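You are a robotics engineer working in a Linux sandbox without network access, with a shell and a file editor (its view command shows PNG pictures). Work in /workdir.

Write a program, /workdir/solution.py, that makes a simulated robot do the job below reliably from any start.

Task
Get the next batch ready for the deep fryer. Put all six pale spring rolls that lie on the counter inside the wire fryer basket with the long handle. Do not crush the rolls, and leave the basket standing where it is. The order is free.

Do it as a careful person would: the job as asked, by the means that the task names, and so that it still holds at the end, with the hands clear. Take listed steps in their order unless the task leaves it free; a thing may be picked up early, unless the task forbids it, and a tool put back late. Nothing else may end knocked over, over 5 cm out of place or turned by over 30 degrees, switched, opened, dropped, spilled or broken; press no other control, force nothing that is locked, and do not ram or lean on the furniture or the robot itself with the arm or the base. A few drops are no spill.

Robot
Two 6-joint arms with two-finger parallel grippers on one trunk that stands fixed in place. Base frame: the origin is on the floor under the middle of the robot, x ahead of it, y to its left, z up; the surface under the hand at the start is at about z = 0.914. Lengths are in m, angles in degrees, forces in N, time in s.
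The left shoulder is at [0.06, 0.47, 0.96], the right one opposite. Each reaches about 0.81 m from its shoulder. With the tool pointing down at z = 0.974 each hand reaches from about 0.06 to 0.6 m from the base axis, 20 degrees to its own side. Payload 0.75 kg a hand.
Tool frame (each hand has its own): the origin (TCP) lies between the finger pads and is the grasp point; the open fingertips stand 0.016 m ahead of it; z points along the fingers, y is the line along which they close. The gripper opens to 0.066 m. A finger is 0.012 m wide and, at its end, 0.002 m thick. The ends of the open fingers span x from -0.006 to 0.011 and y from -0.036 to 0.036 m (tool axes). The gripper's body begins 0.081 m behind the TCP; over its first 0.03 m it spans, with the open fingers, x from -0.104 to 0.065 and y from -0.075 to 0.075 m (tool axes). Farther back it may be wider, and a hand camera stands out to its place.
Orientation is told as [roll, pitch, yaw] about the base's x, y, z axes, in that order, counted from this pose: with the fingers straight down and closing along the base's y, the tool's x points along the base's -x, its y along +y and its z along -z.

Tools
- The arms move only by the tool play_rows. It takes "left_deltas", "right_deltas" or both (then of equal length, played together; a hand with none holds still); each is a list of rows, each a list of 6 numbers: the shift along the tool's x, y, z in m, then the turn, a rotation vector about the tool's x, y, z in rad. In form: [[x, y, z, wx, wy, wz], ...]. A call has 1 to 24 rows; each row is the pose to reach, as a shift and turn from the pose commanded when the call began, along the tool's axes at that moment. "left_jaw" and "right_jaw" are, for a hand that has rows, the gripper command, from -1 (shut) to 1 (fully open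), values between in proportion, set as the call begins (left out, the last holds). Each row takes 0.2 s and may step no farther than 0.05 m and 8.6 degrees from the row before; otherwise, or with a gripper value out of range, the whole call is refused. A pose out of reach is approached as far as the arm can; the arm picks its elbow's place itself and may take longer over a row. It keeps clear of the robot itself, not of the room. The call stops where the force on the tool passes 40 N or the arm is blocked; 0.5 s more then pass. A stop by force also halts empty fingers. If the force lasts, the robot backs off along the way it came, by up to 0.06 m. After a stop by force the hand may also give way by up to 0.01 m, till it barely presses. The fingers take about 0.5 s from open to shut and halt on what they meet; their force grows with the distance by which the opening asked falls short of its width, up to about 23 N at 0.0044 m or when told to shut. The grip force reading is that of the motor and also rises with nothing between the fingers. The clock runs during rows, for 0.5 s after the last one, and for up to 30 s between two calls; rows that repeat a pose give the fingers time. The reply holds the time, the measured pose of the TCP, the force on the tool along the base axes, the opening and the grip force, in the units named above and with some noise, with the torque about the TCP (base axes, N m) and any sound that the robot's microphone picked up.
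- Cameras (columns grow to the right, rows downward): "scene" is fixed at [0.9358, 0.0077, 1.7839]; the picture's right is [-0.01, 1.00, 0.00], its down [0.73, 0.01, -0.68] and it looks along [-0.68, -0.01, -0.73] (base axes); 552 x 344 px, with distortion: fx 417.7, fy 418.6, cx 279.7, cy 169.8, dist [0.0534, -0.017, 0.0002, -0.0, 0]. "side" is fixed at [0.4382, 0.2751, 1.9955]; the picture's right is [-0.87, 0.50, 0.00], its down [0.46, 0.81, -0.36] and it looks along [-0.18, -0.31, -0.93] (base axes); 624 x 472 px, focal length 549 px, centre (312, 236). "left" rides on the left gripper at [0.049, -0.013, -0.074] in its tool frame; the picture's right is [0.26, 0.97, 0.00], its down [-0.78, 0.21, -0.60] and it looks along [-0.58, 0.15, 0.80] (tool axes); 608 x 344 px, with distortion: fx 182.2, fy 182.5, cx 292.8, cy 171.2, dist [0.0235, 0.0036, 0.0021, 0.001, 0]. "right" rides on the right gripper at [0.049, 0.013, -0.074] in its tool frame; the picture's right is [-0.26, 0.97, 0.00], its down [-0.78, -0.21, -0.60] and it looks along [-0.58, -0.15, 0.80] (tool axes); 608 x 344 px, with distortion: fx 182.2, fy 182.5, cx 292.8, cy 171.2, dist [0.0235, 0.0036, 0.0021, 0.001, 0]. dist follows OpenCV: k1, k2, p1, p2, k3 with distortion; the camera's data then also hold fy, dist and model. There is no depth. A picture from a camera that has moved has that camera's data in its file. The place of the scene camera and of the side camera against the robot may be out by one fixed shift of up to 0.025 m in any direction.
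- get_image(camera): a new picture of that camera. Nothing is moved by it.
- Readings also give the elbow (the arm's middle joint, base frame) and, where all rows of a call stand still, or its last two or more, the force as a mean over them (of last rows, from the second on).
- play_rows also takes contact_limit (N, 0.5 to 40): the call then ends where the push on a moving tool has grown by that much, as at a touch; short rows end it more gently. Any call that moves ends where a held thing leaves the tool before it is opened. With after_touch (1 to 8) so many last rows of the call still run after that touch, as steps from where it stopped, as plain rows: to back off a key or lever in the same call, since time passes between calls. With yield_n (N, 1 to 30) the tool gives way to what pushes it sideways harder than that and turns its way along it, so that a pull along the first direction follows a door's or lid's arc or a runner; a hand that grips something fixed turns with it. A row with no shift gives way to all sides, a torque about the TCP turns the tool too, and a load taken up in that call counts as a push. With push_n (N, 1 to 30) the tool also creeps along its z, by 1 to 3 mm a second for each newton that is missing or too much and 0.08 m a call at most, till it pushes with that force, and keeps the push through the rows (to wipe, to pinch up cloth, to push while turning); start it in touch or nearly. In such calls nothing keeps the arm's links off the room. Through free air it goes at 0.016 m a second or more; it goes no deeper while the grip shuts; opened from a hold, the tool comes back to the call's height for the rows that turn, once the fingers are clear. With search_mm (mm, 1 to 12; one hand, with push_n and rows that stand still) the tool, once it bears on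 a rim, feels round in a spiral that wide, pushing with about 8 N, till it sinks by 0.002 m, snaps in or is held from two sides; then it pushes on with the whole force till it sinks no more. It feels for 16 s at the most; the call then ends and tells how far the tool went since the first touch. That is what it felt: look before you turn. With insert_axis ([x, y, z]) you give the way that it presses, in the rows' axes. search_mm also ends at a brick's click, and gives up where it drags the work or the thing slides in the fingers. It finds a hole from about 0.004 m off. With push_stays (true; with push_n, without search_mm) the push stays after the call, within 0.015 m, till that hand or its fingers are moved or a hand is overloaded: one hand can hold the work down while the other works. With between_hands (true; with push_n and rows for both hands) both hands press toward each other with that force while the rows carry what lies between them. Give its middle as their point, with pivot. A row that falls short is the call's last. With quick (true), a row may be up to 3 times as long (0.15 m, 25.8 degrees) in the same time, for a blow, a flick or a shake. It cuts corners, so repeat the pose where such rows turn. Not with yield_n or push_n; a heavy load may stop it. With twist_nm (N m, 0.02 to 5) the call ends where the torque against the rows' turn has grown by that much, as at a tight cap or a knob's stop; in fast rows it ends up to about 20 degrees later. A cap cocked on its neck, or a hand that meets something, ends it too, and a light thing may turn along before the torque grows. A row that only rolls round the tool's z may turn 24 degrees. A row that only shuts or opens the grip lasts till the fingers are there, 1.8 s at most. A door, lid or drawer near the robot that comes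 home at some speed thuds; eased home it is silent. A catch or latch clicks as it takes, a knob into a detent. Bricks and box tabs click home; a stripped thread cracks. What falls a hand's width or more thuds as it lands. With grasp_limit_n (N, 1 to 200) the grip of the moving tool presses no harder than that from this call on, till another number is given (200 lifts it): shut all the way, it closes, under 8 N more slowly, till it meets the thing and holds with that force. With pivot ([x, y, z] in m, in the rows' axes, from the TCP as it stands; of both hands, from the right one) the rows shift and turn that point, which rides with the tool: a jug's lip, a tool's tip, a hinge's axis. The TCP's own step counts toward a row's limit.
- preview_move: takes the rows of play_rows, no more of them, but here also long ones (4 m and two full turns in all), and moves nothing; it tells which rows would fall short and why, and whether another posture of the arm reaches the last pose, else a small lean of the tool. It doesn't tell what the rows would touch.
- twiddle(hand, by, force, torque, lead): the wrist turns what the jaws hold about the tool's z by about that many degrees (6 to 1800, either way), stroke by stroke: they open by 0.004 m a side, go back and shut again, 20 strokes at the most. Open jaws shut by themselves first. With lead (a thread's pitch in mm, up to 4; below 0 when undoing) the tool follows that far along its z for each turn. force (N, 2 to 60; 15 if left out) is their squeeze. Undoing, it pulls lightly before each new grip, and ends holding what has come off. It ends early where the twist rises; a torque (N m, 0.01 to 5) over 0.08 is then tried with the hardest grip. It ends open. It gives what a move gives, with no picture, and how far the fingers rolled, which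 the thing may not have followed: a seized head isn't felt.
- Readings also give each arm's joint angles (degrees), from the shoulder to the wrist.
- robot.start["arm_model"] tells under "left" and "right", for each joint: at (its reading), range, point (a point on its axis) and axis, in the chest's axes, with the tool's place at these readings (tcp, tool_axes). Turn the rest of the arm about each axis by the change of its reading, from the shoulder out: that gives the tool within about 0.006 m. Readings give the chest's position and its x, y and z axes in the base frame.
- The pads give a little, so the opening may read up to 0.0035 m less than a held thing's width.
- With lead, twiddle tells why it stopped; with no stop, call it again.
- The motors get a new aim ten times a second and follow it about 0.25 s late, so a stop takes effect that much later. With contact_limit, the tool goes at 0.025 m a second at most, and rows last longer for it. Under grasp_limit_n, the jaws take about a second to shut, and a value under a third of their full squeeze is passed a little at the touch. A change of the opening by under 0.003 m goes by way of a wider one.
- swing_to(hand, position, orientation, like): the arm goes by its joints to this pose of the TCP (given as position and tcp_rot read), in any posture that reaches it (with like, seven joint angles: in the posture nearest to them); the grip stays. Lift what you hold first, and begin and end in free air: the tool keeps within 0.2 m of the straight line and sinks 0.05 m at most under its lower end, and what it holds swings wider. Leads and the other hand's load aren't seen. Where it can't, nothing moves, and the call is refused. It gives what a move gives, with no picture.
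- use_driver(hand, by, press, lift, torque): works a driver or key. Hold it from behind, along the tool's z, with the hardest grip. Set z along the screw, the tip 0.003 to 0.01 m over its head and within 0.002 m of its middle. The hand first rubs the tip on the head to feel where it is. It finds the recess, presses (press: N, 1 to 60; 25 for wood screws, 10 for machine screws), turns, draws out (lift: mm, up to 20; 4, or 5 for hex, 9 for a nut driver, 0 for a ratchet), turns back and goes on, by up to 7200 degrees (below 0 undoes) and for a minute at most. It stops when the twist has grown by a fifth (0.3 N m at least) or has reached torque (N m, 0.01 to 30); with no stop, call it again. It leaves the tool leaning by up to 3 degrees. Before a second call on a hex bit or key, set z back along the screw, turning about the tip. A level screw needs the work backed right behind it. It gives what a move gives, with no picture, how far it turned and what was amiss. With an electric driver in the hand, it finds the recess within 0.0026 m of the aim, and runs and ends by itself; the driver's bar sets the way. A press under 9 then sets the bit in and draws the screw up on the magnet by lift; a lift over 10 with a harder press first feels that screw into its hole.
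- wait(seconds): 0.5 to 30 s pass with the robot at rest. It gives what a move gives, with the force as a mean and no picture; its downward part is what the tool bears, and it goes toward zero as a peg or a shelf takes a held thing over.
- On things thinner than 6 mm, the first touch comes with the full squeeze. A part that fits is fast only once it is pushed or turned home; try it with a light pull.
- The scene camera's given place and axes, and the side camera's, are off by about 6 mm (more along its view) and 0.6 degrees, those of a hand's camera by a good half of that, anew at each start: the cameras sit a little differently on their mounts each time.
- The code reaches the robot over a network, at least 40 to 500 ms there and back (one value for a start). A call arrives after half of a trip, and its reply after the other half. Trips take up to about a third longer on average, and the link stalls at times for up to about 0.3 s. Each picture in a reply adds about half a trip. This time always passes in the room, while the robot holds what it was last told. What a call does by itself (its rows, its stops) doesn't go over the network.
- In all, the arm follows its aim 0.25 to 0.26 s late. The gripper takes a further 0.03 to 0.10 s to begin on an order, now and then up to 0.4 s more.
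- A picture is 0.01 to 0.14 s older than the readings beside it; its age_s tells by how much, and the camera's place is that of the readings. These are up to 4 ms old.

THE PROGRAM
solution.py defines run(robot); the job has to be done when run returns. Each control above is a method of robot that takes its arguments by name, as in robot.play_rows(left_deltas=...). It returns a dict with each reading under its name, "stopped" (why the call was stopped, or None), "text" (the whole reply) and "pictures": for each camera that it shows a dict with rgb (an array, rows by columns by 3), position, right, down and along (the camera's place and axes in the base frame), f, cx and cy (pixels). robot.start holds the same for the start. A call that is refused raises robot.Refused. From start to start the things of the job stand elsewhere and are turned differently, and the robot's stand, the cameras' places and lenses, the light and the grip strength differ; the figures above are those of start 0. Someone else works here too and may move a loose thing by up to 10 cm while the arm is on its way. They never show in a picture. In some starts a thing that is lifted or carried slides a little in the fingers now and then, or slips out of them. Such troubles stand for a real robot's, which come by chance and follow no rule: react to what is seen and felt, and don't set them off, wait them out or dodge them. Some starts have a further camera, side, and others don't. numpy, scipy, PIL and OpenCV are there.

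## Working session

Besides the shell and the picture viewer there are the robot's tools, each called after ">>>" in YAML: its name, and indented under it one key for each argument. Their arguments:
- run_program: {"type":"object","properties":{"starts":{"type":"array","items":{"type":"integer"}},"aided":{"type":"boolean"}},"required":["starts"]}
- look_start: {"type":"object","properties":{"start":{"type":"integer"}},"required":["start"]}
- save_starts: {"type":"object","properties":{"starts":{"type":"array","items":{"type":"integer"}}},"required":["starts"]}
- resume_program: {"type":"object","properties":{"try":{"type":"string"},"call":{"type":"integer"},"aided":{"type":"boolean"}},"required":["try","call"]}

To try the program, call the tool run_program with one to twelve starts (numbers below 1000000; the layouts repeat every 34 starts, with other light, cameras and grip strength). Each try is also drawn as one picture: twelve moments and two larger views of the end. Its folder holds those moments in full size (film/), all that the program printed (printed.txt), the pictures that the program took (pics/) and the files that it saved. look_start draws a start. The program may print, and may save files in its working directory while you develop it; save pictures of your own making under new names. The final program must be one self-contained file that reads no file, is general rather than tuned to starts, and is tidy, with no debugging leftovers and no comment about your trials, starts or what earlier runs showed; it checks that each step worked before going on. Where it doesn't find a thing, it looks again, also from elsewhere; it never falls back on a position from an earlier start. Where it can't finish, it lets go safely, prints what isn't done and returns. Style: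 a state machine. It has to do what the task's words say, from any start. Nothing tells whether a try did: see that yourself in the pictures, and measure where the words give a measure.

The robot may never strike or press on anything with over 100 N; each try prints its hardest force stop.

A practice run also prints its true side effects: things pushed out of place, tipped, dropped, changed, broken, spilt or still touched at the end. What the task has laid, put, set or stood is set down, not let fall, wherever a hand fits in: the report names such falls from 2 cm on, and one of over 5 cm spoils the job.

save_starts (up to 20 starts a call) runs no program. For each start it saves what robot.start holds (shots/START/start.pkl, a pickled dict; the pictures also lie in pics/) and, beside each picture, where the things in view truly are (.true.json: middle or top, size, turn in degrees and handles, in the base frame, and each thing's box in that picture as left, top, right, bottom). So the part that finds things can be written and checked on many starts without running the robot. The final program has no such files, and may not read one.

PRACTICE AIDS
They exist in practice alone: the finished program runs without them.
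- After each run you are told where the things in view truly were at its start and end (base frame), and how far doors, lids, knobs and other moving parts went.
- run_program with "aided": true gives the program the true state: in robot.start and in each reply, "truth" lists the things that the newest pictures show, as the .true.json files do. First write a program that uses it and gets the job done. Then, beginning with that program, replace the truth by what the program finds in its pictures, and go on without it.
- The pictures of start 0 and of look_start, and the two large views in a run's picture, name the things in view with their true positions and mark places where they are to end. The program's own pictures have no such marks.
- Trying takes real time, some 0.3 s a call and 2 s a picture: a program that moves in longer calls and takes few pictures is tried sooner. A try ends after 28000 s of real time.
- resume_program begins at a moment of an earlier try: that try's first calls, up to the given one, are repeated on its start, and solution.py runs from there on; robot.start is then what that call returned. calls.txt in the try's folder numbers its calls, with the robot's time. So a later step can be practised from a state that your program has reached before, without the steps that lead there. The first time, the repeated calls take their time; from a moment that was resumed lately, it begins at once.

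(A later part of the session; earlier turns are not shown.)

```bash
cd /workdir; cat dev/vision.py
```

```text
import cv2
import numpy as np
from scipy.interpolate import RegularGridInterpolator
from scipy.spatial.transform import Rotation

COUNTER_Z = 0.914
ROLL_LENGTH, ROLL_WIDTH, ROLL_HEIGHT = 0.098, 0.030, 0.024
ROLL_Z = COUNTER_Z + ROLL_HEIGHT / 2
HALF = np.array([0.112, 0.087])
RIM_H, FLOOR_H = 0.105, 0.004
GRIP_H = 0.153
UP = np.array([0.0, 0.0, 1.0])
SPINE = np.linspace(-0.04, 0.04, 9)
ROLL_BODY = np.array([[end * length, size * 0.014 * np.cos(angle), size * 0.012 * np.sin(angle)]
                      for end in (-1, 1) for length, size in ((0.043, 1), (0.049, 0.7))
                      for angle in np.radians(range(0, 360, 30))])


def turn(axis, degrees):
    return Rotation.from_euler(axis, degrees, degrees=True).as_matrix()


def sample(image, uv, outside=0.0):
    """Bilinear values of an image at pixel places uv[..., 2]."""
    flat = np.ascontiguousarray(uv, np.float32).reshape(-1, 2)
    count = len(flat)
    flat = np.vstack([flat, np.zeros((-count % 1024, 2), np.float32)]).reshape(-1, 1024, 2)
    values = cv2.remap(image, flat, None, cv2.INTER_LINEAR,
                       borderMode=cv2.BORDER_CONSTANT, borderValue=(outside,) * 4)
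    return values.reshape((-1,) + image.shape[2:])[:count].reshape(uv.shape[:-1] + image.shape[2:])


def blur(image, sigma):
    return cv2.GaussianBlur(image, (0, 0), sigma)


def ramp(value, zero, one):
    return np.clip((value - zero) / (one - zero), 0, 1)


def over(value, limit):
    return np.maximum(value - limit, 0)


def corner_distance(a, b):
    """Signed distance from the quarter plane in which both a and b are below zero."""
    return np.sqrt(over(a, 0) ** 2 + over(b, 0) ** 2) + np.minimum(np.maximum(a, b), 0)


class Basket:
    """Where the basket stands; its own x axis points to the handle."""

    def __init__(self, x, y, heading):
        self.origin, self.heading, self.axes = np.array([x, y, COUNTER_Z]), heading, turn("z", heading)

    def local(self, points):
        return (points - self.origin) @ self.axes

    def world(self, points):
        return points @ self.axes.T + self.origin

    def corners(self, height, inset=0.0):
        return self.world(np.array([[*(HALF - inset) * (u, v), height] for u in (-1, 1) for v in (-1, 1)]))

    def distance(self, other):
        """How far its corners are from those of another placing of it."""
        return np.linalg.norm(self.corners(0, 0.025) - other.corners(0, 0.025), axis=1).max()

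    def gap(self, points, within=False):
        """How far points are from its walls and handle; below zero on the wrong side of a wall.

        The right side is the outer one, or with within the inner one.
        """
        x, y, z = np.moveaxis(self.local(points).astype(np.float32), -1, 0)
        y = np.abs(y)
        du, dv = np.abs(x) - float(HALF[0]), y - float(HALF[1])
        wall = corner_distance(corner_distance(du, dv) * (-1 if within else 1), z - RIM_H) - 0.003
        handle = over(np.abs(x - 0.217), 0.103) ** 2 + over(y, 0.027) ** 2 + over(np.abs(z - 0.125), 0.037) ** 2
        hooks = over(np.abs(x - 0.128), 0.014) ** 2 + over(y, 0.056) ** 2 + over(np.abs(z - 0.07), 0.02) ** 2
        return np.minimum(wall, np.sqrt(np.minimum(handle, hooks)))


class Roll:
    """A roll's middle and direction, how clearly it was seen, and whether it was measured from close by."""

    def __init__(self, centre, heading, score=1.0, exact=False):
        self.centre, self.heading, self.score, self.exact = np.array(centre, float), float(heading), score, exact
        self.along = np.array([np.cos(np.radians(heading)), np.sin(np.radians(heading)), 0.0])

    def spine(self):
        return self.centre + SPINE[:, None] * self.along

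    def body(self, scale=1.0):
        return (ROLL_BODY * scale) @ np.array([self.along, self.along[[1, 0, 2]] * [-1, 1, 0], UP]) + self.centre

    def distance(self, points):
        """Level distance of points from its axis."""
        offset = points[..., :2] - self.centre[:2]
        along = np.clip(offset @ self.along[:2], -0.036, 0.036)
        return np.linalg.norm(offset - along[..., None] * self.along[:2], axis=-1)

    def top(self, points):
        """Height of its upper side at these places, or zero beside it."""
        share = 1 - (self.distance(points) / (ROLL_WIDTH / 2)) ** 2
        return np.where(share > 0, self.centre[2] + ROLL_HEIGHT / 2 * np.sqrt(np.abs(share)), 0)


def colours(rgb):
    """Lightness, yellowness and redness on a log scale, and the counter's usual value of each.

    A channel that is burnt out is taken to be at least as strong as the counter's colour would have it.
    """
    rgb = blur(rgb.astype(np.float32), 0.7)
    (r, g, b), burnt = np.moveaxis(np.log(rgb + 4), -1, 0), rgb > 248
    light = (r + g) / 2
    bright = (light > np.percentile(light, 85) - 0.35) & (light - b < 0.6) & ~burnt.any(-1)
    counts, edges = np.histogram((light - b)[bright], np.arange(-0.3, 0.6, 0.01))
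    tint = float(edges[np.argmax(np.convolve(counts, [1, 2, 3, 2, 1], "same"))]) + 0.005
    warmth = float(np.median(np.r_[(r - g)[bright], 0.05]))
    g = np.maximum(g, burnt[..., 1] * (b + tint - warmth / 2))
    r = np.maximum(r, burnt[..., 0] * (g + warmth))
    light = (r + g) / 2
    return (light, light - b, r - g), (float(np.percentile(light, 85)), tint, warmth)


class View:
    """A picture, its camera, and how light and how yellow each pixel is against the counter."""

    def __init__(self, picture):
        self.position = np.array(picture["position"], float)
        self.axes = np.array([picture["right"], picture["down"], picture["along"]], float)
        self.focal = np.array([picture["f"], picture.get("fy", picture["f"])], float)
        self.centre = np.array([picture["cx"], picture["cy"]], float)
        self.dist = np.array(picture.get("dist", np.zeros(5)), float)
        (light, yellow, red), (level, tint, warmth) = colours(picture["rgb"])
        self.shade, self.rough = light - level, blur(np.abs(light - blur(light, 1.5)), 2.5)
        bare = ((self.shade > -0.6) & (self.rough < 0.03) & (np.abs(yellow - tint + 0.02) < 0.07)).astype(np.float32)
        weight = blur(bare, 22) + 0.01
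        red = red - (blur(bare * red, 22) + 0.01 * warmth) / weight
        self.yellow = yellow - (blur(bare * yellow, 22) + 0.01 * tint) / weight
        self.light = light - (blur(bare * light, 22) + 0.01 * level) / weight
        dark = cv2.morphologyEx((self.light < -1.3).astype(np.uint8), cv2.MORPH_OPEN, np.ones((5, 5)))
        self.open = 1 - cv2.dilate(dark, np.ones((5, 5))).astype(np.float32)
        self.black = blur(ramp(self.light, -0.7, -1.2), 1.0)
        self.cues = np.dstack([np.clip(self.light, -1.4, 0.3), np.clip(self.yellow, -0.03, 0.45),
                               np.ones_like(self.open)]) * self.open[..., None]
        self.pastry = (ramp(self.yellow + 0.13 * np.clip(self.light, -0.5, 0.3), 0.02, 0.07) * ramp(self.light, -1.0, -0.6)
                       * ramp(blur(self.yellow, 1.2), 0.52, 0.42) * ramp(red - 0.48 * self.yellow, 0.07, 0.03))

    def pixels(self, local):
        """Pixel places of points given in the camera's own axes."""
        depth = np.maximum(local[..., 2], 1e-3)
        x, y = np.clip(local[..., 0] / depth, -3, 3), np.clip(local[..., 1] / depth, -3, 3)
        k1, k2, p1, p2, k3 = self.dist
        r2 = x * x + y * y
        gain = 1 + r2 * (k1 + r2 * (k2 + r2 * k3))
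        gain = np.maximum(gain, 0.8)
        u = x * gain + 2 * p1 * x * y + p2 * (r2 + 2 * x * x)
        v = y * gain + p1 * (r2 + 2 * y * y) + 2 * p2 * x * y
        return np.stack([u, v], -1) * self.focal + self.centre

    def project(self, points):
        return self.pixels((points - self.position) @ self.axes.T)

    def outline(self, points):
        """A mask of the pixels that the hull of these points covers."""
        mask = np.zeros_like(self.open)
        points = points[(points - self.position) @ self.axes[2] > 0.01]
        if len(points):
            cv2.fillConvexPoly(mask, cv2.convexHull(np.round(self.project(points)).astype(np.int32)), 1)
        return mask

    def basket_outline(self, basket):
        return self.outline(basket.world(np.linspace(*WIRE_ENDS[WIRE_KIND < 3].swapaxes(0, 1), 4).reshape(-1, 3) * 1.03))

    def signs(self, hidden):
        """+1 on pastry, -1 off it, and 0 where the picture is dark or hidden."""
        return (2 * self.pastry - 1) * self.open * (1 - hidden)


def plane(xs, ys, z):
    x, y = np.meshgrid(xs, ys, indexing="ij")
    return np.stack([x, y, np.full_like(x, z)], -1)


def basket_wires():
    """Pieces of the basket's frame: their ends, the side where the mesh is, and their kind."""
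    pieces = []

    def add(a, b, inward, kind, parts):
        marks = np.linspace(a, b, parts + 1)
        pieces.extend((marks[k:k + 2], inward, kind) for k in range(parts))

    corners = HALF * [(1, 1), (1, -1), (-1, -1), (-1, 1), (1, 1)]
    for a, b in zip(corners, corners[1:]):
        add([*a, RIM_H], [*b, RIM_H], [0, 0, -1], 0, 4)
        add([*a, 0.002], [*b, 0.002], [*-(a + b), 0], 1, 4)
        add([*a, 0.005], [*a, RIM_H - 0.005], [*-a, 0], 2, 2)
    for side in (-1, 1):
        add([0.116, 0.025 * side, 0.07], [0.116, 0.025 * side, 0.14], [0, side, 0], 3, 1)
        add([0.122, 0.025 * side, 0.146], [0.18, 0.025 * side, 0.15], [0, side, 0], 3, 1)
    return [np.array(column) for column in zip(*pieces)]


WIRE_ENDS, WIRE_INWARD, WIRE_KIND = basket_wires()
WIRE_CUES = np.array([[-3.0, 36, 10, 6.7, 3.6, -1.9, 1.1, 4.0, -1.9],
                      [-3.1, 50, 44, 12, -1.3, -0.3, 3.1, -1.5, 1.9],
                      [-2.3, 7, 3, 11, -2.4, -3.8, -0.5, 1.2, 0.3],
                      [-2.7, 0, 6, 1.4, 8, -8, -1.5, 3.0, -1.0]])

# Points on the handle's black grip (counted +1) and just off its ends and sides (counted -1).
GRIP_SPOTS = np.array([[u, v, GRIP_H] for u, v in ((0.222, 0), (0.262, 0), (0.304, 0), (0.191, 0), (0.338, 0),
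                                                   (0.262, -0.034), (0.262, 0.034))])
GRIP_WEIGHTS = np.array([2.5, 2, 2.5, -2.5, -2.5, -1, -1])
BASKET_SHARE = 0.38


def wire_cues(view, axes, origin, reach):
    """Per piece and per half pixel to its side: the signs of a wire there, and how much is in sight."""
    rotation, origin = view.axes @ axes, view.axes @ (origin - view.position)
    ends = WIRE_ENDS @ rotation.T + origin
    middle = ends.mean(1)
    uv = view.pixels(ends[:, :1] + (ends[:, 1:] - ends[:, :1]) * np.linspace(0.04, 0.96, 20)[:, None])
    run = uv[:, -1] - uv[:, 0]
    length = np.linalg.norm(run, axis=1) + 1e-6
    facing = np.sign(np.sum(np.cross(middle, ends[:, 1] - ends[:, 0]) * (WIRE_INWARD @ rotation.T), 1))
    normal = run[:, ::-1] * [-1, 1] * (facing / length)[:, None]
    pad = 30
    offsets = np.arange(-2 * reach - pad, 2 * reach + pad + 1) / 2
    values = sample(view.cues, uv[:, :, None] + normal[:, None, None] * offsets[:, None])
    rough = np.abs(np.diff(values[..., 0], axis=1)).mean(1)
    sums = np.cumsum(np.dstack([rough, values.mean(1)]), 1)
    half = np.round(0.004 * view.focal[0] / np.maximum(middle[:, 2:], 0.01) - 0.5).clip(1, 7).astype(int)
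    at, piece = pad + np.arange(4 * reach + 1), np.arange(len(uv))[:, None]

    def window(first, last):
        total = sums[piece, at + last] - sums[piece, at + first - 1]
        return np.moveaxis(total[..., :3] / np.maximum(total[..., 3:], 1e-3), -1, 0), total[..., 3] / (last - first + 1)

    far = half + np.maximum(3 * half, 6)
    (on, a), (inner, b), (outer, c) = window(-half, half), window(half + 1, far), window(-far, -half - 1)
    out_step, in_step = on - outer, on - inner
    rough = np.log(np.array([on[0], inner[0], outer[0]]) + 0.008)
    cues = np.stack([np.ones_like(a), out_step[2], in_step[2], np.abs(out_step[1]), np.abs(in_step[1]),
                     out_step[1] + in_step[1], outer[1] - inner[1], rough[1] - rough[0], rough[1] - rough[2]], -1)
    seen = np.clip(np.minimum(np.minimum(a, b), c) * 2.5 - 1, 0, 1)
    seen *= (np.minimum(length / 14, 1) * (ends[:, :, 2].min(1) > 0.04))[:, None]
    return cues, seen, normal


def wire_middles(view, axes, origin):
    return view.project(WIRE_ENDS @ axes.T + origin).mean(1)


def wire_strength(view, axes, origin, reach):
    cues, seen, normal = wire_cues(view, axes, origin, reach)
    odds = (cues * WIRE_CUES[WIRE_KIND, None]).sum(-1)
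    strength = np.tanh(np.logaddexp(0, odds + 1) / 3) * seen
    return strength.astype(np.float32), seen[:, 2 * reach], normal


def fit_wires(view, pose, spread, start, reach, rng):
    """The parameters for which the basket lies best on the wires and the grip in a view, and how much of them that finds.

    pose(parameters) gives the basket's axes and origin; spread is how far the parameters may be
    from zero; the search begins reach pixels to the side of the wires and narrows from there.
    """
    def marks(x):
        axes, origin = pose(x * spread)
        return np.vstack([wire_middles(view, axes, origin), view.project(GRIP_SPOTS @ axes.T + origin)])

    best, count = start / spread, len(WIRE_ENDS)
    while True:
        strength, _, normal = wire_strength(view, *pose(best * spread), reach)
        here = marks(best)
        drift = np.stack([(marks(best + 0.01 * e) - here) * 100 for e in np.eye(len(best))])
        slope = (drift[:, :count] * normal).sum(2) * (strength.max(1) > 0)
        shown = max(np.count_nonzero(strength.max(1)), 1)
        cover = np.linalg.inv(np.eye(len(best)) + slope @ slope.T * len(best) / shown / (0.5 * reach) ** 2)
        step, piece = np.zeros(len(best)), np.arange(count)
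        for soft in np.geomspace(reach / 5, max(reach / 20, 0.3), 10):
            curves = cv2.dilate(strength, np.ones((1, 2 * int(soft) + 1)))
            curves = cv2.GaussianBlur(curves, (0, 1), 1.5 * soft)
            trials = rng.multivariate_normal(step, cover, 2000, method="cholesky")
            index = np.clip(np.round(2 * (trials @ slope + reach)), 0, 4 * reach).astype(int)
            score = curves[piece, index].sum(1) - 0.15 * np.square(trials + best).sum(1)
            score += sample(view.black, here[count:] + np.tensordot(trials, drift[:, count:], 1), 0.5) @ GRIP_WEIGHTS
            elite = trials[np.argsort(-score)[:100]] - step
            cover = 0.3 * cover + 0.7 * elite.T @ elite / len(elite)
            step = step + elite.mean(0)
        best = best + step
        if reach <= 3:
            grip = sample(view.black, marks(best)[count:], 0.5) @ GRIP_WEIGHTS
            return best * spread, wire_strength(view, *pose(best * spread), 1)[0].max(1).sum() + grip
        reach = max(int(reach / 2.2), 3)


class Sighting:
    """Where a view shows the basket, which may be turned about a pivot and shifted from where it is expected."""

    def __init__(self, view, basket, pivot, turns, shifts, rng, tries=4):
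        def pose(x):
            swing = Rotation.from_rotvec(x[:3]).as_matrix()
            return swing @ basket.axes, swing @ (basket.origin - pivot) + pivot + x[3:]

        spread = np.r_[np.radians(turns) * np.ones(3), shifts * np.ones(3)]
        near = view.focal[0] / np.linalg.norm(basket.origin + [0, 0, RIM_H / 2] - view.position)
        reach = int(np.clip(2 * near * (spread[3:].max() + 0.2 * spread[:3].max()), 4, 40))
        fits = [fit_wires(view, pose, spread, rng.normal(size=6) * spread * 0.6 * (k > 0), reach // (1 + k % 2), rng)
                for k in range(tries)]
        x = max(fits, key=lambda fit: fit[1])[0]
        fits += [fit_wires(view, pose, spread, x + rng.normal(size=6) * spread * 0.2, max(reach // 4, 4), rng)
                 for _ in range(tries - 1)]
        x, self.found = max(fits, key=lambda fit: fit[1])
        self.view, (self.axes, self.origin) = view, pose(x)
        self.basket = Basket(*self.origin[:2], np.degrees(np.arctan2(self.axes[1, 0], self.axes[0, 0])))
        strength, seen, normal = wire_strength(view, self.axes, self.origin, 1)
        self.share = strength.max(1).sum() / max(seen.sum(), 15)
        self.pieces = strength.max(1) > 0.4
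        self.middles, self.normal = wire_middles(view, self.axes, self.origin)[self.pieces], normal[self.pieces]

    def misfit(self, basket, position, axes):
        """By how many pixels the wires would be missed if the basket and the camera stood so."""
        ends = self.view.pixels((basket.world(WIRE_ENDS[self.pieces]) - position) @ axes.T)
        return ((ends.mean(1) - self.middles) * self.normal).sum(1)


def search_basket(view, rng):
    """The best sighting among the places where a view shows mesh in the basket's shape."""
    shade, yellow = blur(view.shade, 1.5), blur(view.yellow, 1.5)
    mesh = (shade > -1.2) * (yellow > -0.03) * (yellow < 0.3) * np.clip((view.rough - 0.008) / 0.012, 0, 1)
    mesh = blur(mesh * np.clip(0.4 - 2 * shade, 0, 1).astype(np.float32), 1.5)
    body = np.array([(u, v, z) for u in np.linspace(-0.105, 0.105, 7) for v in np.linspace(-0.08, 0.08, 5)
                     for z in (0.0, 0.09) if z == 0 or abs(u) > 0.1 or abs(v) > 0.07])
    places = plane(np.arange(0.2, 0.8, 0.0125), np.arange(-0.4, 0.4, 0.0125), COUNTER_Z).reshape(-1, 1, 3)
    guesses = []
    for heading in np.arange(-90, 90, 7.5):
        score = sample(mesh, view.project(places + body @ turn("z", heading).T), 0.3).mean(1)
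        guesses.append((score.max(), *places[score.argmax(), 0, :2], heading))
    guesses = [Basket(*guess[1:]) for guess in sorted(guesses, reverse=True)[:14]]
    best = max((Sighting(view, guess, guess.origin, [0.3, 0.3, 6], 0.015, rng, 1) for guess in guesses),
               key=lambda sighting: sighting.found).basket
    ahead, turned = (Sighting(view, Basket(*best.origin[:2], best.heading + half), best.origin, [0.5, 0.5, 2], 0.012, rng)
                     for half in (0, 180))
    return turned if turned.found > ahead.found + 4 else ahead


class FixedCamera:
    """A camera in the room. Its pose is corrected by the basket, whose place it then watches."""

    def __init__(self, robot, name, rng):
        self.robot, self.name, self.rng = robot, name, rng
        self.pose, self.basket, self.share = None, None, 0.0

    def look(self):
        view = View(self.robot.get_image(camera=self.name)["pictures"][self.name])
        if self.pose:
            view.position, view.axes = self.pose
        return view

    def register(self, sighting, basket):
        """Correct the pose so that the sighting lies on this basket."""
        back, view = basket.axes @ sighting.axes.T, sighting.view
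        self.pose = back @ (view.position - sighting.origin) + basket.origin, view.axes @ back.T
        self.basket, self.share = basket, sighting.share

    def watch(self, view):
        """Whether the basket has moved since this camera last saw it, or None if the view doesn't tell."""
        def near(guess, play=1.0):
            turns, shifts = play * np.array([[0.05, 0.05, 1.5], [0.005, 0.005, 0.0005]])
            return Sighting(view, guess, guess.origin, turns, shifts, self.rng, 2)

        if self.share < BASKET_SHARE:
            return None
        best = near(self.basket)
        if best.share < 0.88 * self.share:
            other = near(search_basket(view, self.rng).basket)
            best = other if other.found > 1.25 * best.found else best
        if best.share < 0.75 * self.share:
            return None
        moved = bool(best.basket.distance(self.basket) > 0.006 and best.found > 1.05 * near(self.basket, 0.2).found)
        self.basket = best.basket if moved else self.basket
        return moved


def roll_fit(view, signs, poses, height):
    """For rolls at poses [x, y, heading]: the mean sign within their outlines, and just round them."""
    along = np.stack([np.cos(np.radians(poses[:, 2])), np.sin(np.radians(poses[:, 2])), 0 * poses[:, 2]], -1)
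    across = along[:, [1, 0, 2]] * [-1, 1, 0]
    centre = np.column_stack([poses[:, :2], np.full(len(poses), height)])
    ray = (centre - view.position) / (view.position[2] - height)
    long = ROLL_LENGTH / 2 + 0.006 * np.abs((ray * along).sum(1, keepdims=True))
    wide = np.hypot(ROLL_WIDTH / 2, ROLL_HEIGHT / 2 * (ray * across).sum(1, keepdims=True))
    inner = [(a, b) for a in (-0.93, -0.8, -0.55, -0.2, 0.2, 0.55, 0.8, 0.93) for b in (-0.8, -0.45, 0, 0.45, 0.8)]
    outer = [(a, b) for a in (-0.85, -0.5, -0.17, 0.17, 0.5, 0.85) for b in (-1.5, -1.2, 1.2, 1.5)]
    outer += [(a, b) for a in (-1.2, -1.08, 1.08, 1.2) for b in (-0.6, 0, 0.6)]
    spots = np.array(inner + outer) @ np.stack([along * long, across * wide], 1) + centre[:, None]
    values = sample(signs, view.project(spots))
    return values[:, :len(inner)].mean(1), values[:, len(inner):].mean(1)


def find_rolls(view, signs, places, height, rng):
    """Poses and scores of the rolls near these places; signs is +1 on pastry, -1 off it, 0 where hidden."""
    places = places[sample(blur(signs, 1.0), view.project(places)) > 0.2, :2]
    headings = np.arange(0, 180, 15.0)
    poses = np.column_stack([places.repeat(len(headings), 0), np.tile(headings, len(places))])
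    found = []
    if len(poses):
        inner, outer = roll_fit(view, signs, poses, height)
        scores = (inner - outer) / 2 * (inner > 0.15)
    while len(poses) and scores.max() > 0.3:
        pose = poses[scores.argmax()]
        for size in (1.0, 0.6, 0.35):
            trials = pose + rng.normal(size=(300, 3)) * [0.005, 0.005, 8] * size
            inner, outer = roll_fit(view, signs, trials, height)
            pose = trials[np.argsort(outer - inner)[:12]].mean(0)
        inner, outer = roll_fit(view, signs, pose[None], height)
        roll = Roll([*pose[:2], height], pose[2], (inner[0] - outer[0]) / 2 * (inner[0] > 0.3))
        scores[scores.argmax()] = 0
        scores[roll.distance(poses) < 0.02] = 0
        if roll.score > 0.4 and all(other.distance(roll.centre) > 0.02 for other in found):
            found.append(roll)
    return found


def trace_roll(view, signs, guess, rng):
    """The roll near a guess whose outline covers the most pastry and the least else."""
    def gain(roll):
        drift = np.linalg.norm(roll.spine() - guess.spine(), axis=1).mean()
        return cv2.sumElems(view.outline(roll.body()) * signs)[0] - 2 * area * drift

    area = view.outline(guess.body()).sum()
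    best, most = guess, gain(guess)
    for size in np.geomspace(1, 0.12, 350):
        step = rng.normal(size=3) * size
        roll = Roll(best.centre + step * [0.007, 0.007, 0], best.heading + 8 * step[2])
        value = gain(roll)
        if value > most:
            best, most = roll, value
    return best


def stands_out(view, signs, roll):
    """Whether a good part of this roll is in sight, as pastry with little of it round about."""
    inner = view.outline(roll.body())
    ring = view.outline(roll.body([1.2, 1.7, 1.7])) - inner
    on, off = ((mask * signs).sum() / ((mask * np.abs(signs)).sum() + 1) for mask in (inner, ring))
    return on > 0.3 and on - off > 1 and sample(np.abs(signs), view.project(roll.spine())).mean() > 0.4


class Counter:
    """Maps of where the counter has been seen bare, and where something other than a roll has been seen on it."""

    CORNER, STEP = np.array([0.1, -0.7]), 0.0025

    def __init__(self):
        self.cells = plane(*(c + self.STEP * np.arange(n) for c, n in zip(self.CORNER, (320, 560))), COUNTER_Z + 0.01)
        self.bare, self.cluttered = np.zeros((2, *self.cells.shape[:2]), np.uint8)

    def add(self, view, hidden):
        uv, ray = view.project(self.cells), view.position - self.cells
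        known = (sample(1 - hidden, uv) > 0.99) & (np.linalg.norm(ray[..., :2], axis=-1) < 1.2 * ray[..., 2])
        known &= ray @ view.axes[2] < 0
        foreign = (view.light < -0.9) | (view.yellow < -0.15)
        plain = (blur(view.light, 2) > -0.5) & (np.abs(blur(view.yellow, 2)) < 0.07)
        for chart, mask in ((self.cluttered, foreign), (self.bare, plain)):
            chart[known] = sample(mask.astype(np.float32), uv)[known] > 0.5

    def vacate(self, roll):
        self.bare[roll.distance(self.cells) < ROLL_WIDTH] = 1

    def reader(self, chart):
        return lambda points: sample(chart.astype(np.float32), (points[..., 1::-1] - self.CORNER[::-1]) / self.STEP)

    def crowding(self, rolls):
        """A function that tells how deep points lie within the clutter or these rolls, a margin included."""
        taken = cv2.morphologyEx(self.cluttered, cv2.MORPH_CLOSE, np.ones((7, 7)))
        for roll in rolls:
            taken |= roll.distance(self.cells) < ROLL_WIDTH / 2
        inward, outward = (cv2.distanceTransform(mask, cv2.DIST_L2, 3) for mask in (taken, 1 - taken))
        return self.reader(np.clip((inward - outward) * self.STEP + 0.004, 0, 0.018))

    def free_spots(self, rolls, basket):
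        """Poses [x, y, heading] in which a roll would lie on the bare counter with room round it."""
        free = cv2.medianBlur(self.bare, 5) & (basket.gap(self.cells) > 0.025)
        for roll in rolls:
            free &= roll.distance(self.cells) > ROLL_WIDTH / 2
        room = self.reader(cv2.distanceTransform(free, cv2.DIST_L2, 3) * self.STEP)
        places, spots = self.cells[::6, ::6].reshape(-1, 3), []
        for heading in range(0, 180, 30):
            roomy = room(places[:, None] + Roll([0, 0, 0], heading).spine()).min(1) > 0.03
            spots += [(x, y, heading) for x, y, _ in places[roomy]]
        return np.array(spots).reshape(-1, 3)
```

```bash
cd /workdir; cat dev/arm.py; cat dev/build.py; cat dev/debug.py
```

```text
from plan import *
from scipy.optimize import least_squares

TIP_CORNERS = np.array([[0.008, -0.0342, 0.016], [0.008, 0.0342, 0.016]])
RAISE = np.array([0, -1.0, 0, 0, 0, 0])
GRIP_FORCE, HELD_WIDTHS = 6.0, (0.016, 0.034)


class Stopped(Exception):
    """A move ended before its last row."""


class Arm:
    """One arm with its camera. It moves along joint paths and makes up for the lag of its soft joints."""

    # How much more the joints read than they are told (degrees), after growing and after shrinking.
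    LAG = np.array([[-0.1, 0.0, -0.3, -0.15, 0.0, -0.2], [0.2, 1.6, 0.6, 0.15, 0.35, 0.2]])

    def __init__(self, robot, side):
        self.robot, self.side = robot, side
        self.read(robot.start)
        self.home, self.lag, self.aim = self.joints, self.LAG.copy(), None
        self.model = Kinematics(side, self.home)
        self.first_view = View(robot.start["pictures"][side])
        position, frame = pose_of(side, self.joints)
        self.lens_at, self.lens_axes = (self.first_view.position - position) @ frame, self.first_view.axes @ frame
        self.brightest, self.held, self.margin = self.first_view.shade, None, 0.0

    def read(self, reply):
        self.reply, self.width = reply, reply[self.side + "_width"]
        frame = turn("xyz", reply[self.side + "_tcp_rot"]) * [-1, 1, -1]
        self.joints, self.reach = joints_of(self.side, np.array(reply[self.side + "_position"]), frame)

    def settle(self):
        """Command the pose that the arm is in, so that later rows have a known pose to start from."""
        side, reply = self.side, self.reply
        self.aim = self.joints
        self.read(self.robot.swing_to(hand=side, position=reply[side + "_position"],
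                                      orientation=reply[side + "_tcp_rot"], like=reply[side + "_joint angles"]))

    def play(self, aims, **options):
        """Command these joint angles one after the other."""
        for first in range(0, len(aims), 24):
            here, axes = pose_of(self.side, self.aim)
            position, frame = pose_of(self.side, aims[first:first + 24])
            rows = np.hstack([(position - here) @ axes, Rotation.from_matrix(axes.T @ frame).as_rotvec()])
            self.read(self.robot.play_rows(**{self.side + "_deltas": rows.tolist()}, **options))
            if self.reply["stopped"]:
                self.aim = None
                if self.reach > EASY_REACH:
                    self.model.limit = max(self.model.limit - 0.004, EASY_REACH + 0.005)
                raise Stopped(self.reply["stopped"])
            self.aim = aims[first:first + 24][-1]

    def follow(self, path, step=0.04, learn=True):
        """Move so that the joints read these angles in turn, with rows of at most this step."""
        if self.aim is None:
            self.settle()
        path, start = np.vstack([self.joints, path]), self.joints
        aims, lag = [self.aim], self.joints - self.aim
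        for a, b in zip(path, path[1:]):
            lag = np.where(b - a > 0.06, self.lag[0], np.where(b - a < -0.06, self.lag[1], lag))
            aims += [*np.linspace(aims[-1], a - lag, 4), *np.linspace(a - lag, b - lag, 30)]
        aims = np.array(aims)
        position, frame = pose_of(self.side, aims)
        turned = Rotation.from_matrix(frame[:-1].swapaxes(1, 2) @ frame[1:]).magnitude()
        steps = np.max([np.linalg.norm(np.diff(position, axis=0), axis=1), 0.31 * turned,
                        0.005 * np.abs(np.diff(aims, axis=0)).max(1)], 0)
        marks = np.r_[0, np.cumsum(steps + 1e-9)]
        wanted = np.linspace(0, marks[-1], int(marks[-1] / step) + 2)[1:]
        self.play(np.column_stack([np.interp([*wanted, marks[-1]], marks, column) for column in aims.T]))
        if learn:
            lag, moved = self.joints - self.aim, self.joints - (path[-2] if len(path) > 2 else start)
            self.lag[0] = np.where(moved > 0.3, lag, np.minimum(self.lag[0], lag))
            self.lag[1] = np.where(moved < -0.3, lag, np.maximum(self.lag[1], lag))
            self.lag = np.clip(self.lag, self.LAG - 1, self.LAG + 1)

    def jaw(self, opening, rows=2, **options):
        if self.aim is None:
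            self.settle()
        self.play(np.tile(self.aim, (rows, 1)), **{self.side + "_jaw": 2 * opening / FULL_OPENING - 1}, **options)

    def close(self):
        """Close the fingers gently. While they drag on the counter, the shoulder is eased upward."""
        self.jaw(0, 5, grasp_limit_n=GRIP_FORCE)
        start = self.pose()[0]
        step = np.degrees(0.003 / np.linalg.norm((start - SHOULDER[self.side])[:2])) * RAISE
        for _ in range(8):
            if self.width > ROLL_WIDTH - 0.003:
                self.play(np.tile(self.aim + step * (self.pose()[0][2] < start[2] + 0.005), (3, 1)))

    def rise(self, degrees, step):
        """Raise the shoulder. The elbow yields a little the same way, so that its friction isn't read as a force."""
        self.follow([self.joints + degrees * RAISE - [0, 0, 0.2, 0, 0, 0]], step, learn=False)

    def pose(self):
        return self.model.pose(self.joints)

    def straight(self, position, frame, step=0.02, learn=True):
        """Move the tool along a straight line to a pose that is turned little from its present one."""
        here = self.pose()[0]
        line = np.linspace(here, position, int(np.linalg.norm(position - here) / 0.025) + 2)
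        path = self.model.joints(line, np.tile(frame, (len(line), 1, 1)))[0]
        self.follow((path + np.linspace(self.joints - path[0], np.zeros(6), len(line)))[1:], step, learn)

    def outline(self):
        """Points on the hand and on what it holds, in the tool frame."""
        return np.vstack([hand_points(self.side, self.width), *([self.held.outline()] if self.held else [])])

    def headroom(self, joints, basket):
        """By how many degrees the shoulder must rise from these joint angles for the hand to be clear of everything."""
        rises = np.arange(0, 45, 1.0)
        points = carry(self.outline(), *self.model.pose((joints[:, None] + rises[:, None] * RAISE).reshape(-1, 6)))
        height = points[..., 2] - COUNTER_Z
        if basket:
            gap = basket.gap(points)
            blocked = (height < np.where(gap < 0.11, RIM_H + 0.025, 0.06)) | (gap < 0.03)
        else:
            blocked = height < GRIP_H + 0.04
        return (blocked.any(1).reshape(len(joints), -1) * (rises + 1)).max(1)

    def travel(self, goal, basket):
        """Go to these joint angles over everything that stands on the counter."""
        line = np.linspace(self.joints, goal, 25)
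        index = np.arange(len(line))
        rise = (self.headroom(line, basket) - 1.5 * np.abs(index - index[:, None])).max(1)
        self.follow(np.vstack([line + rise[:, None] * RAISE, goal]))

    def camera(self, joints, model):
        """Place and axes that the hand camera truly has at these joint readings."""
        position, frame = model.pose(joints)
        mount = self.lens_axes @ Rotation.from_rotvec(model.errors[12:]).as_matrix()
        return position + frame @ (self.lens_at + model.errors[9:12]), mount @ frame.swapaxes(-1, -2)

    def lens_pixels(self, points, model):
        """Where points of the tool frame show in the hand camera."""
        mount = self.lens_axes @ Rotation.from_rotvec(model.errors[12:]).as_matrix()
        return self.first_view.pixels((points - self.lens_at - model.errors[9:12]) @ mount.T)

    def look(self):
        view = View(self.robot.get_image(camera=self.side)["pictures"][self.side])
        frame = view.axes.T @ self.lens_axes
        view.joints = joints_of(self.side, view.position - frame @ self.lens_at, frame)[0]
        view.position, view.axes = self.camera(view.joints, self.model)
        return view

    def fingers(self):
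        """A mask of the fingers in the hand camera."""
        mask = np.zeros_like(self.brightest)
        outer = hand_points(self.side, self.width)[:24]
        for sign in (-1, 1):
            finger = outer[outer[:, 1] * sign > 0]
            finger = np.vstack([finger, finger * [1, 0, 1] + [0, sign * self.width / 2, 0]])
            cv2.fillConvexPoly(mask, cv2.convexHull(self.lens_pixels(finger, self.model).astype(np.int32)), 1)
        mask[280:] = 1
        return cv2.dilate(mask, np.ones((11, 11)))

    def tip_corners(self):
        """Pixels of the open fingertips' corners: the fingers alone stay dark in all pictures."""
        nominal = Kinematics(self.side, self.home)
        dark = cv2.morphologyEx((self.brightest < -0.7).astype(np.uint8), cv2.MORPH_OPEN, np.ones((3, 3)))
        pixels, corners = np.argwhere(dark)[:, ::-1], []
        for near, beyond in zip(*(self.lens_pixels(TIP_CORNERS * k, nominal) for k in (1, [1.1, 0.99, 1.02]))):
            around = np.vstack([pixels[np.linalg.norm(pixels - near, axis=1) < 26], near + 30 * (near - beyond)])
            height = around @ (beyond - near) / np.linalg.norm(beyond - near)
            corners.append(around[height > height.max() - 1.5].mean(0))
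        return np.array(corners)

    def viewpoints(self, targets, aside, rng):
        """Joint angles, clear of everything, from which the hand camera sees these points from at most so far aside."""
        middle = targets.mean(0)
        bearing = np.degrees(np.arctan2(*(middle - SHOULDER[self.side])[1::-1]))
        joints = rng.uniform([bearing - 22, -10, 28, -45, 35, -115], [bearing + 22, 55, 105, 45, 115, 115], (12000, 6))
        position, frame = self.model.pose(joints)
        lowest = carry(self.outline(), position, frame)[..., 2].min(1)
        joints = joints[(lowest > COUNTER_Z + GRIP_H + 0.045) & (lowest < COUNTER_Z + 0.28) & (frame[:, 2, 2] < -0.65)]
        position, axes = self.camera(joints, self.model)
        pixels = self.first_view.pixels((targets - position[:, None]) @ axes.swapaxes(1, 2))
        merit = sample(1 - self.fingers(), pixels).mean(1)
        merit -= 3 * over(np.linalg.norm(position - middle, axis=1), 0.3)
        merit -= 2 * over(np.linalg.norm((position - middle)[:, :2], axis=1), aside)
        return joints[np.argsort(-merit)[:60]]


class Held:
    """A roll in the fingers, at [x, z, pitch] in the tool frame; the pattern on its wrapper shows if it slides."""

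    # Points that run up the roll's near end and along its upper side.
    SKIN = plane(np.arange(-0.068, 0.049, 0.002), np.linspace(-0.009, 0.009, 7), 0.0)
    SKIN[..., 2] = ROLL_HEIGHT / 2 * np.sqrt(1 - (2 * SKIN[..., 1] / ROLL_WIDTH) ** 2)
    SKIN[..., 2] *= 1 - over(-SKIN[..., 0], 0.048) / 0.012
    SKIN[..., 0] = np.maximum(SKIN[..., 0], -0.048)
    PLAY = np.array([0.035, 0.014, 60])

    def __init__(self, arm, middle, along):
        self.arm, self.at = arm, np.array([middle[0], middle[2], np.degrees(np.arctan2(along[2], -along[0]))])
        view = arm.look()
        pastry = cv2.erode((blur(view.pastry, 1.5) > 0.5).astype(np.float32), np.ones((5, 5)))
        self.first, self.first_shown = self.pattern(self.marks(view, pastry), self.at[None])

    def points(self, at, local):
        """Points given along, across and above the roll's middle, in the tool frame."""
        x, z, pitch = at.T.reshape((3, -1) + (1,) * (local.ndim - 1))
        cos, sin = np.cos(np.radians(pitch)), np.sin(np.radians(pitch))
        along, across, above = np.moveaxis(local, -1, 0)
        return np.stack([x - along * cos - above * sin, across + 0 * x, z + along * sin - above * cos], -1)

    def marks(self, view, usable=1):
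        """A picture of the wrapper's seams and colour, which change little with the light, and of what is in sight."""
        disc = cv2.getStructuringElement(cv2.MORPH_ELLIPSE, (11, 11))
        seams = np.clip(cv2.morphologyEx(view.light - view.yellow, cv2.MORPH_BLACKHAT, disc), 0, 0.3)
        return np.dstack([3 * blur(seams, 2), 2 * blur(view.yellow, 1.5), usable * (1 - self.arm.fingers())])

    def pattern(self, picture, at):
        """How the wrapper's marks change along the roll, and where that is in sight."""
        values = sample(picture, self.arm.lens_pixels(self.points(at, self.SKIN), self.arm.model))
        change = np.clip(values[:, 4:] - values[:, :-4], -0.25, 0.25)[..., :2]
        return change, np.minimum(values[:, 4:], values[:, :-4])[..., 2:] > 0.99

    def likeness(self, picture, at):
        change, shown = self.pattern(picture, at)
        a, b = change * (shown & self.first_shown), self.first * (shown & self.first_shown)
        total = (1, 2, 3)
        return (a * b).sum(total) / np.sqrt((a * a).sum(total) * (b * b).sum(total) + 4)

    def follow(self, rng):
        """Look at the roll and note where it is now; returns how far its ends have slid."""
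        def slid(x):
            turned = np.radians(x[:, 2:])
            arm_x, arm_z = self.at[:2] - PINCH[::2]
            middle = np.cos(turned) * [arm_x, arm_z] + np.sin(turned) * [arm_z, -arm_x] + PINCH[::2] + x[:, :2]
            return np.column_stack([middle, self.at[2] + x[:, 2]])

        picture, before = self.marks(self.arm.look()), self.outline()
        still = self.likeness(picture, self.at[None])[0]
        x, cost = minimise(lambda x: 0.25 * np.abs(x / self.PLAY).sum(1) - self.likeness(picture, slid(x)),
                           -self.PLAY, self.PLAY, rng, np.zeros((1, 3)))
        self.match = still, -cost
        if -cost > max(0.4, still + 0.15):
            self.at = slid(x[None])[0]
        return np.linalg.norm(self.outline() - before, axis=1).max()

    def hold(self):
        """The tool's pitch against the roll, and how far along the roll its middle is from the pinch."""
        pitch = np.radians(self.at[2])
        return self.at[2], (self.at[:2] - PINCH[::2]) @ [-np.cos(pitch), np.sin(pitch)]

    def middle(self):
        return np.array([self.at[0], 0, self.at[1]])

    def outline(self):
        return self.points(self.at, np.linspace([-0.05, 0, -0.012], [0.05, 0, -0.012], 5))[0]


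def fit_arms(arms, sightings, guess):
    """Fit the arms' errors and the basket's place to the sightings; returns the basket and each sighting's misfit."""
    corners = [arm.tip_corners() for arm in arms]

    def unpack(x):
        models = [Kinematics(arm.side, arm.home, errors * Kinematics.SPREAD)
                  for arm, errors in zip(arms, x[3:].reshape(len(arms), -1))]
        return models, Basket(*guess.origin[:2] + 0.03 * x[:2], guess.heading + 4 * x[2])

    def misfits(models, basket):
        return [sighting.misfit(basket, *arm.camera(sighting.view.joints, models[arms.index(arm)]))
                for arm, sighting in sightings]

    def residuals(x):
        models, basket = unpack(x)
        tips = [(arm.lens_pixels(TIP_CORNERS, model) - seen).ravel() * 2 for arm, model, seen in zip(arms, models, corners)]
        pixels = np.concatenate(misfits(models, basket) + tips) / 1.5
        return np.r_[pixels / (1 + pixels**2 / 4) ** 0.25, x]

    models, basket = unpack(least_squares(residuals, np.zeros(3 + 15 * len(arms)), max_nfev=25).x)
    for arm, model in zip(arms, models):
        arm.model = model
    return basket, [np.abs(misfit).mean() for misfit in misfits(models, basket)]
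import sys,re
parts=[open('/workdir/dev/%s.py'%n).read() for n in ('vision','plan','arm','main')]
imports=set(); body=[]
for p in parts:
    lines=p.split('\n'); keep=[]
    for l in lines:
        if re.match(r'(from|import) ',l):
            if not l.endswith('*'): imports.add(l)
        else: keep.append(l)
    body.append('\n'.join(keep).strip('\n'))
std=sorted(l for l in imports if 'enum' in l); rest=sorted((l for l in imports if l not in std),key=lambda l:(l.startswith('from'),l))
import os
doc=open('/workdir/dev/doc.txt').read() if os.path.exists('/workdir/dev/doc.txt') else ''
s=doc+'\n'.join(std)+'\n\n'+'\n'.join(rest)+'\n\n'+'\n\n\n'.join(body)+'\n'
if 'debug' in sys.argv: s+='\nVERBOSE=%s\n'%('v' in sys.argv)+open('/workdir/dev/debug.py').read()
for a in sys.argv[1:]:
    if a.endswith('.py'): s+='\n'+open(a).read()
open('/workdir/solution.py','w').write(s); compile(s,'solution.py','exec'); print(len(s.split('\n')),'lines')

# ---- debugging aid, appended to development builds only
import pickle, time, builtins
np.set_printoptions(precision=1, suppress=True, linewidth=220)
LOG, MOVES, LINES = [], [], []
def say(*a): LINES.append(' '.join(str(x) for x in a))
def print(*a): say('!!', *a); builtins.print(*a)
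class Spy:
    def __init__(s, robot): s.r = robot; s.start = robot.start; s.Refused = robot.Refused; s.truth = robot.start.get('truth', []); s.n = 0; s.state = ''; s.clock = 0; s.job = None
    def __getattr__(s, name):
        def call(**kw):
            r = getattr(s.r, name)(**kw); s.n += 1; s.clock = r.get('clock', s.clock)
            if r.get('truth'): s.truth = r['truth']
            j = s.job
            if name == 'get_image':
                c = kw['camera']; a = [a for a in j.arms if a.side == c]; f = [f for f in j.cameras if f.name == c]
                LOG.append(dict(n=s.n, state=s.state, cam=c, pic=r['pictures'][c], truth=r.get('truth'), basket=j.basket and (*j.basket.origin[:2], j.basket.heading),
                                errors=a[0].model.errors if a else None, width=a[0].width if a else None, fixed=f[0].pose if f else None,
                                held=a[0].held.at if a and a[0].held else None, laid=[(r.centre, r.heading) for r in j.laid]))
            else:
                MOVES.append(dict(n=s.n, state=s.state, name=name, kw=kw, reply={k: v for k, v in r.items() if k not in ('pictures', 'truth')}))
                if r['stopped'] or 'thud' in r['text'] or 'sound' in r['text'].lower(): say('    call', s.n, 'stopped:', r['stopped'], [l for l in r['text'].split('\n') if 'ound' in l or 'thud' in l])
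            return r
        return call
def wrap(cls, name, after):
    f = getattr(cls, name)
    def g(self, *a, **k):
        out = f(self, *a, **k); after(self, out, *a, **k); return out
    setattr(cls, name, g)
def true_rolls(spy): return [t for t in spy.truth if t['name'] == 'spring roll']
def versus(spy, roll):
    T = true_rolls(spy)
    if not T: return ''
    t = min(T, key=lambda t: np.linalg.norm(t['centre'] - roll.centre)); d = (t['centre'] - roll.centre) * 1e3
    return 'al %.0f ac %.0f z %.0f yaw %.0f tilt %s' % (d @ roll.along, d @ np.cross(UP, roll.along), d[2], (t['yaw'] - roll.heading + 90) % 180 - 90, t.get('tilt'))
def after_follow(arm, out, path, step=0.04, learn=True):
    if VERBOSE or (not learn and step < 0.01):
        e = (arm.pose()[0] - arm.model.pose(np.array(path)[-1])[0]) * 1e3
        say('      follow', arm.robot.n, 'err mm', e, 'F %.0f' % np.linalg.norm(arm.reply[arm.side + '_contact_force']))
wrap(Arm, 'follow', after_follow)
wrap(Arm, 'close', lambda arm, out: say('      close', arm.robot.n, '-> %.4f %.1f N' % (arm.width, arm.reply[arm.side + '_grasp_force'])))
wrap(Job, 'sight_roll', lambda j, r, w: say('    sight', j.robot.n, r and '%s %.0f score %.2f %s' % (r.centre[:2] * 1e3, r.heading, r.score, versus(j.robot, r))))
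def true_basket(spy): return [(t['top'][:2], t['yaw'] - 90) for t in spy.truth if t['name'] == 'fryer basket' and 'top' in t][:1]
wrap(Job, 'basket_moved', lambda j, out, *a: out is not False and say('    BASKET', 'MOVED' if out else 'UNSURE', j.guess.origin[:2] * 1e3, '%.1f' % j.guess.heading, true_basket(j.robot)))
wrap(Job, 'move_basket', lambda j, out, new: say('    basket at', new.origin[:2] * 1e3, '%.1f' % new.heading, true_basket(j.robot)))
def after_held(h, out, rng):
    T = true_rolls(h.arm.robot); p, R = h.arm.pose(); t = T and min(T, key=lambda t: np.linalg.norm(t['centre'] - p))
    say('    held', h.arm.robot.n, h.at * [1e3, 1e3, 1], 'slid %.1f match %.2f>%.2f w %.4f' % (out * 1e3, *h.match, h.arm.width), t and ('true %s' % ((t['centre'] - p) @ R * 1e3)))
wrap(Held, 'follow', after_held)
_fit = fit_arms
def fit_arms(arms, sightings, guess):
    b, m = _fit(arms, sightings, guess); fit_arms.last = m
    if VERBOSE: say('    cal', sightings[-1][0].side, '%.2f' % sightings[-1][1].share, b.origin[:2] * 1e3, '%.1f' % b.heading, np.array(m))
    return b, m
UNITS = [1e3, 1e3, 1, 1, 1, 1e3, 1, 1e3]
def tell(j, name, out):
    spy, p = j.robot, j.plan
    if name == 'calibrate':
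        say('    misfit', np.array(getattr(fit_arms, 'last', [])), 'shares', [round(float(c.share), 2) for c in j.cameras])
        for a in j.arms: say('    ', a.side, a.model.errors * np.r_[[1] * 6, [1e3] * 6, [57.3] * 3])
    if name in ('choose', 'search'):
        say('    waiting', ' '.join('%.0f,%.0f,%.0f(%.2f)' % (*r.centre[:2] * 1e3, r.heading, r.score) for r in j.waiting))
    if name == 'inspect' and j.laid and true_rolls(spy):
        T = np.array([t['centre'] for t in true_rolls(spy)]); D = [(T - r.centre)[np.linalg.norm(T - r.centre, axis=1).argmin()] * 1e3 for r in Pile(j.basket, j.laid).rolls]
        say('    laid', ' '.join('%.0f/%.0f' % (np.linalg.norm(d[:2]), d[2]) for d in D), 'true inside', (np.abs(j.basket.local(T)[:, :2]) < HALF).all(1).sum())
    if out is State.APPROACH:
        if p.spot: say('    plan', p.arm.side, p.roll.centre[:2] * 1e3, 'RELAY', p.spot.centre[:2] * 1e3, p.spot.heading, p.hold, 'cost %.0f' % (p.cost * 1e3))
        else: say('    plan', p.arm.side, p.roll.centre[:2] * 1e3, p.place * UNITS, 'cost %.0f' % (p.cost * 1e3))
    if out is State.SET_DOWN:
        c = [a[0] for a in SetDownPlanner(j.arm.model, j.arm.margin, j.basket, j.laid, j.arm.held.middle()).judge(p.place[None])]
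        say('    place', p.place * UNITS, 'cost,gap,fall,strain', np.array(c) * 1e3)
    if out is State.GRASP: say('    way', p.way * [1, 1, 1e3, 1e3, 1, 1e3], 'cost,gap', np.array([a[0] for a in j.grasp_planner(j.arm, p.roll).judge(p.way[None])]) * 1e3)
def instrument(name):
    f = getattr(Job, name)
    def g(self):
        self.robot.state = name; self.robot.job = self
        say('%s  (call %d, t=%.0f)' % (name.upper(), self.robot.n, self.robot.clock))
        try: out = f(self)
        except ValueError:
            import traceback; say(traceback.format_exc()); raise
        tell(self, name, out); return out
    setattr(Job, name, g)
for st in State:
    if hasattr(Job, st.name.lower()): instrument(st.name.lower())
def run(robot):
    t = time.time(); c = time.process_time()
    try: Job(Spy(robot)).run()
    finally:
        say('real %.0f s, cpu %.0f s' % (time.time() - t, time.process_time() - c))
        open('trace.txt', 'w').write('\n'.join(LINES) + '\n')
        pickle.dump(dict(log=LOG, moves=MOVES, start=robot.start), open('log.pkl', 'wb'))
```

```bash
cd /workdir; cat dev/t_sim.py; cat dev/ed.py; nproc; cat dev/tr.sh; ls runs | tail -40
```

```text
# planning only, with true poses: what would each layout's plans be?
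import sys; sys.path.insert(0,'dev')
from lib import *
from main import *
import time
np.set_printoptions(precision=0,suppress=True,linewidth=200)
class R:
    class Refused(Exception): pass
    def __init__(s,i): s.start=load(i)
def sim(i,shift=(0,0)):
    j=Job(R(i)); Rb,t=basket_T(i); j.basket=Basket(t[0]+shift[0],t[1]+shift[1],np.degrees(np.arctan2(Rb[1,0],Rb[0,0])))
    j.waiting=[Roll([*x['centre'][:2],ROLL_Z],x['yaw']) for x in truth(i) if x['name']=='spring roll']
    c=j.counter.cells; j.counter.bare[:]=(c[...,0]>t[0]-.13)&(c[...,0]<.72)&(np.abs(c[...,1]-t[1])<.3)
    out=[]; t0=time.time()
    while j.candidates():
        plans=[]
        for roll in j.candidates():
            if all(p.cost>FAIR_COST for p in plans): plans.append(j.plan_for(roll))
        p=min(plans,key=lambda p:p.cost); j.waiting.remove(p.roll)
        if p.cost>UNSAFE: out.append('UNSAFE'); continue
        if p.spot: j.waiting.append(p.spot); j.relayed.append(p.spot); out.append('%s-relay %.0f %s'%(p.arm.side[0],p.cost*1e3,p.spot.centre[:2]*1e3)); continue
        P=SetDownPlanner(p.arm.model,0,j.basket,j.laid); c,g,f,s=[v[0]*1e3 for v in P.judge(p.place[None])]
        j.laid.append(Roll(P.pose(p.place[None])[2][0],p.place[2]+j.basket.heading))
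        out.append('%s %.0f(%.0f g%.0f f%.0f)'%(p.arm.side[0],p.cost*1e3,c,g,f))
    print(i,' | '.join(out),'%.0fs'%(time.time()-t0),flush=True)
if __name__=='__main__':
    for a in sys.argv[1:]: sim(int(a))
def sub(name, old, new, count=1):
    p='/workdir/dev/%s.py'%name; s=open(p).read()
    assert s.count(old)>=1, (name, old)
    assert count!=1 or s.count(old)==1, ('many', name, old)
    open(p,'w').write(s.replace(old,new))
2
#!/bin/bash
# short view of a trace: dev/tr.sh RUN [width]
grep -v "follow\|waiting" /workdir/runs/$1/trace.txt | cut -c1-200 | sed 's/score 1.00 //; s/cost,gap,fall,strain/cgfs/; s/(call \([0-9]*\), t=\([0-9]*\))/\1/' | awk '{printf "%s%s", (/^(CHOOSE|FIND|CALI|RECO|SEARCH|FINI)/ ? "\n" : " |"), $0}' | sed 's/  */ /g' | cut -c1-${2:-900}; echo
006_start0
006_start18
006_start8
007_start0
008_start0
009_start0
010_start0
011_start0
012_start2
012_start25
012_start6
013_start59
014_start43
014_start47
014_start53
014_start67
015_start35
015_start37
015_start38
015_start39
015_start41
015_start42
015_start44
015_start45
017_start1002
017_start1003
017_start1009
017_start1014
017_start1017
017_start1035
017_start20033
017_start300043
018_start46
018_start48
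018_start54
018_start55
018_start56
018_start60
018_start63
018_start66
```

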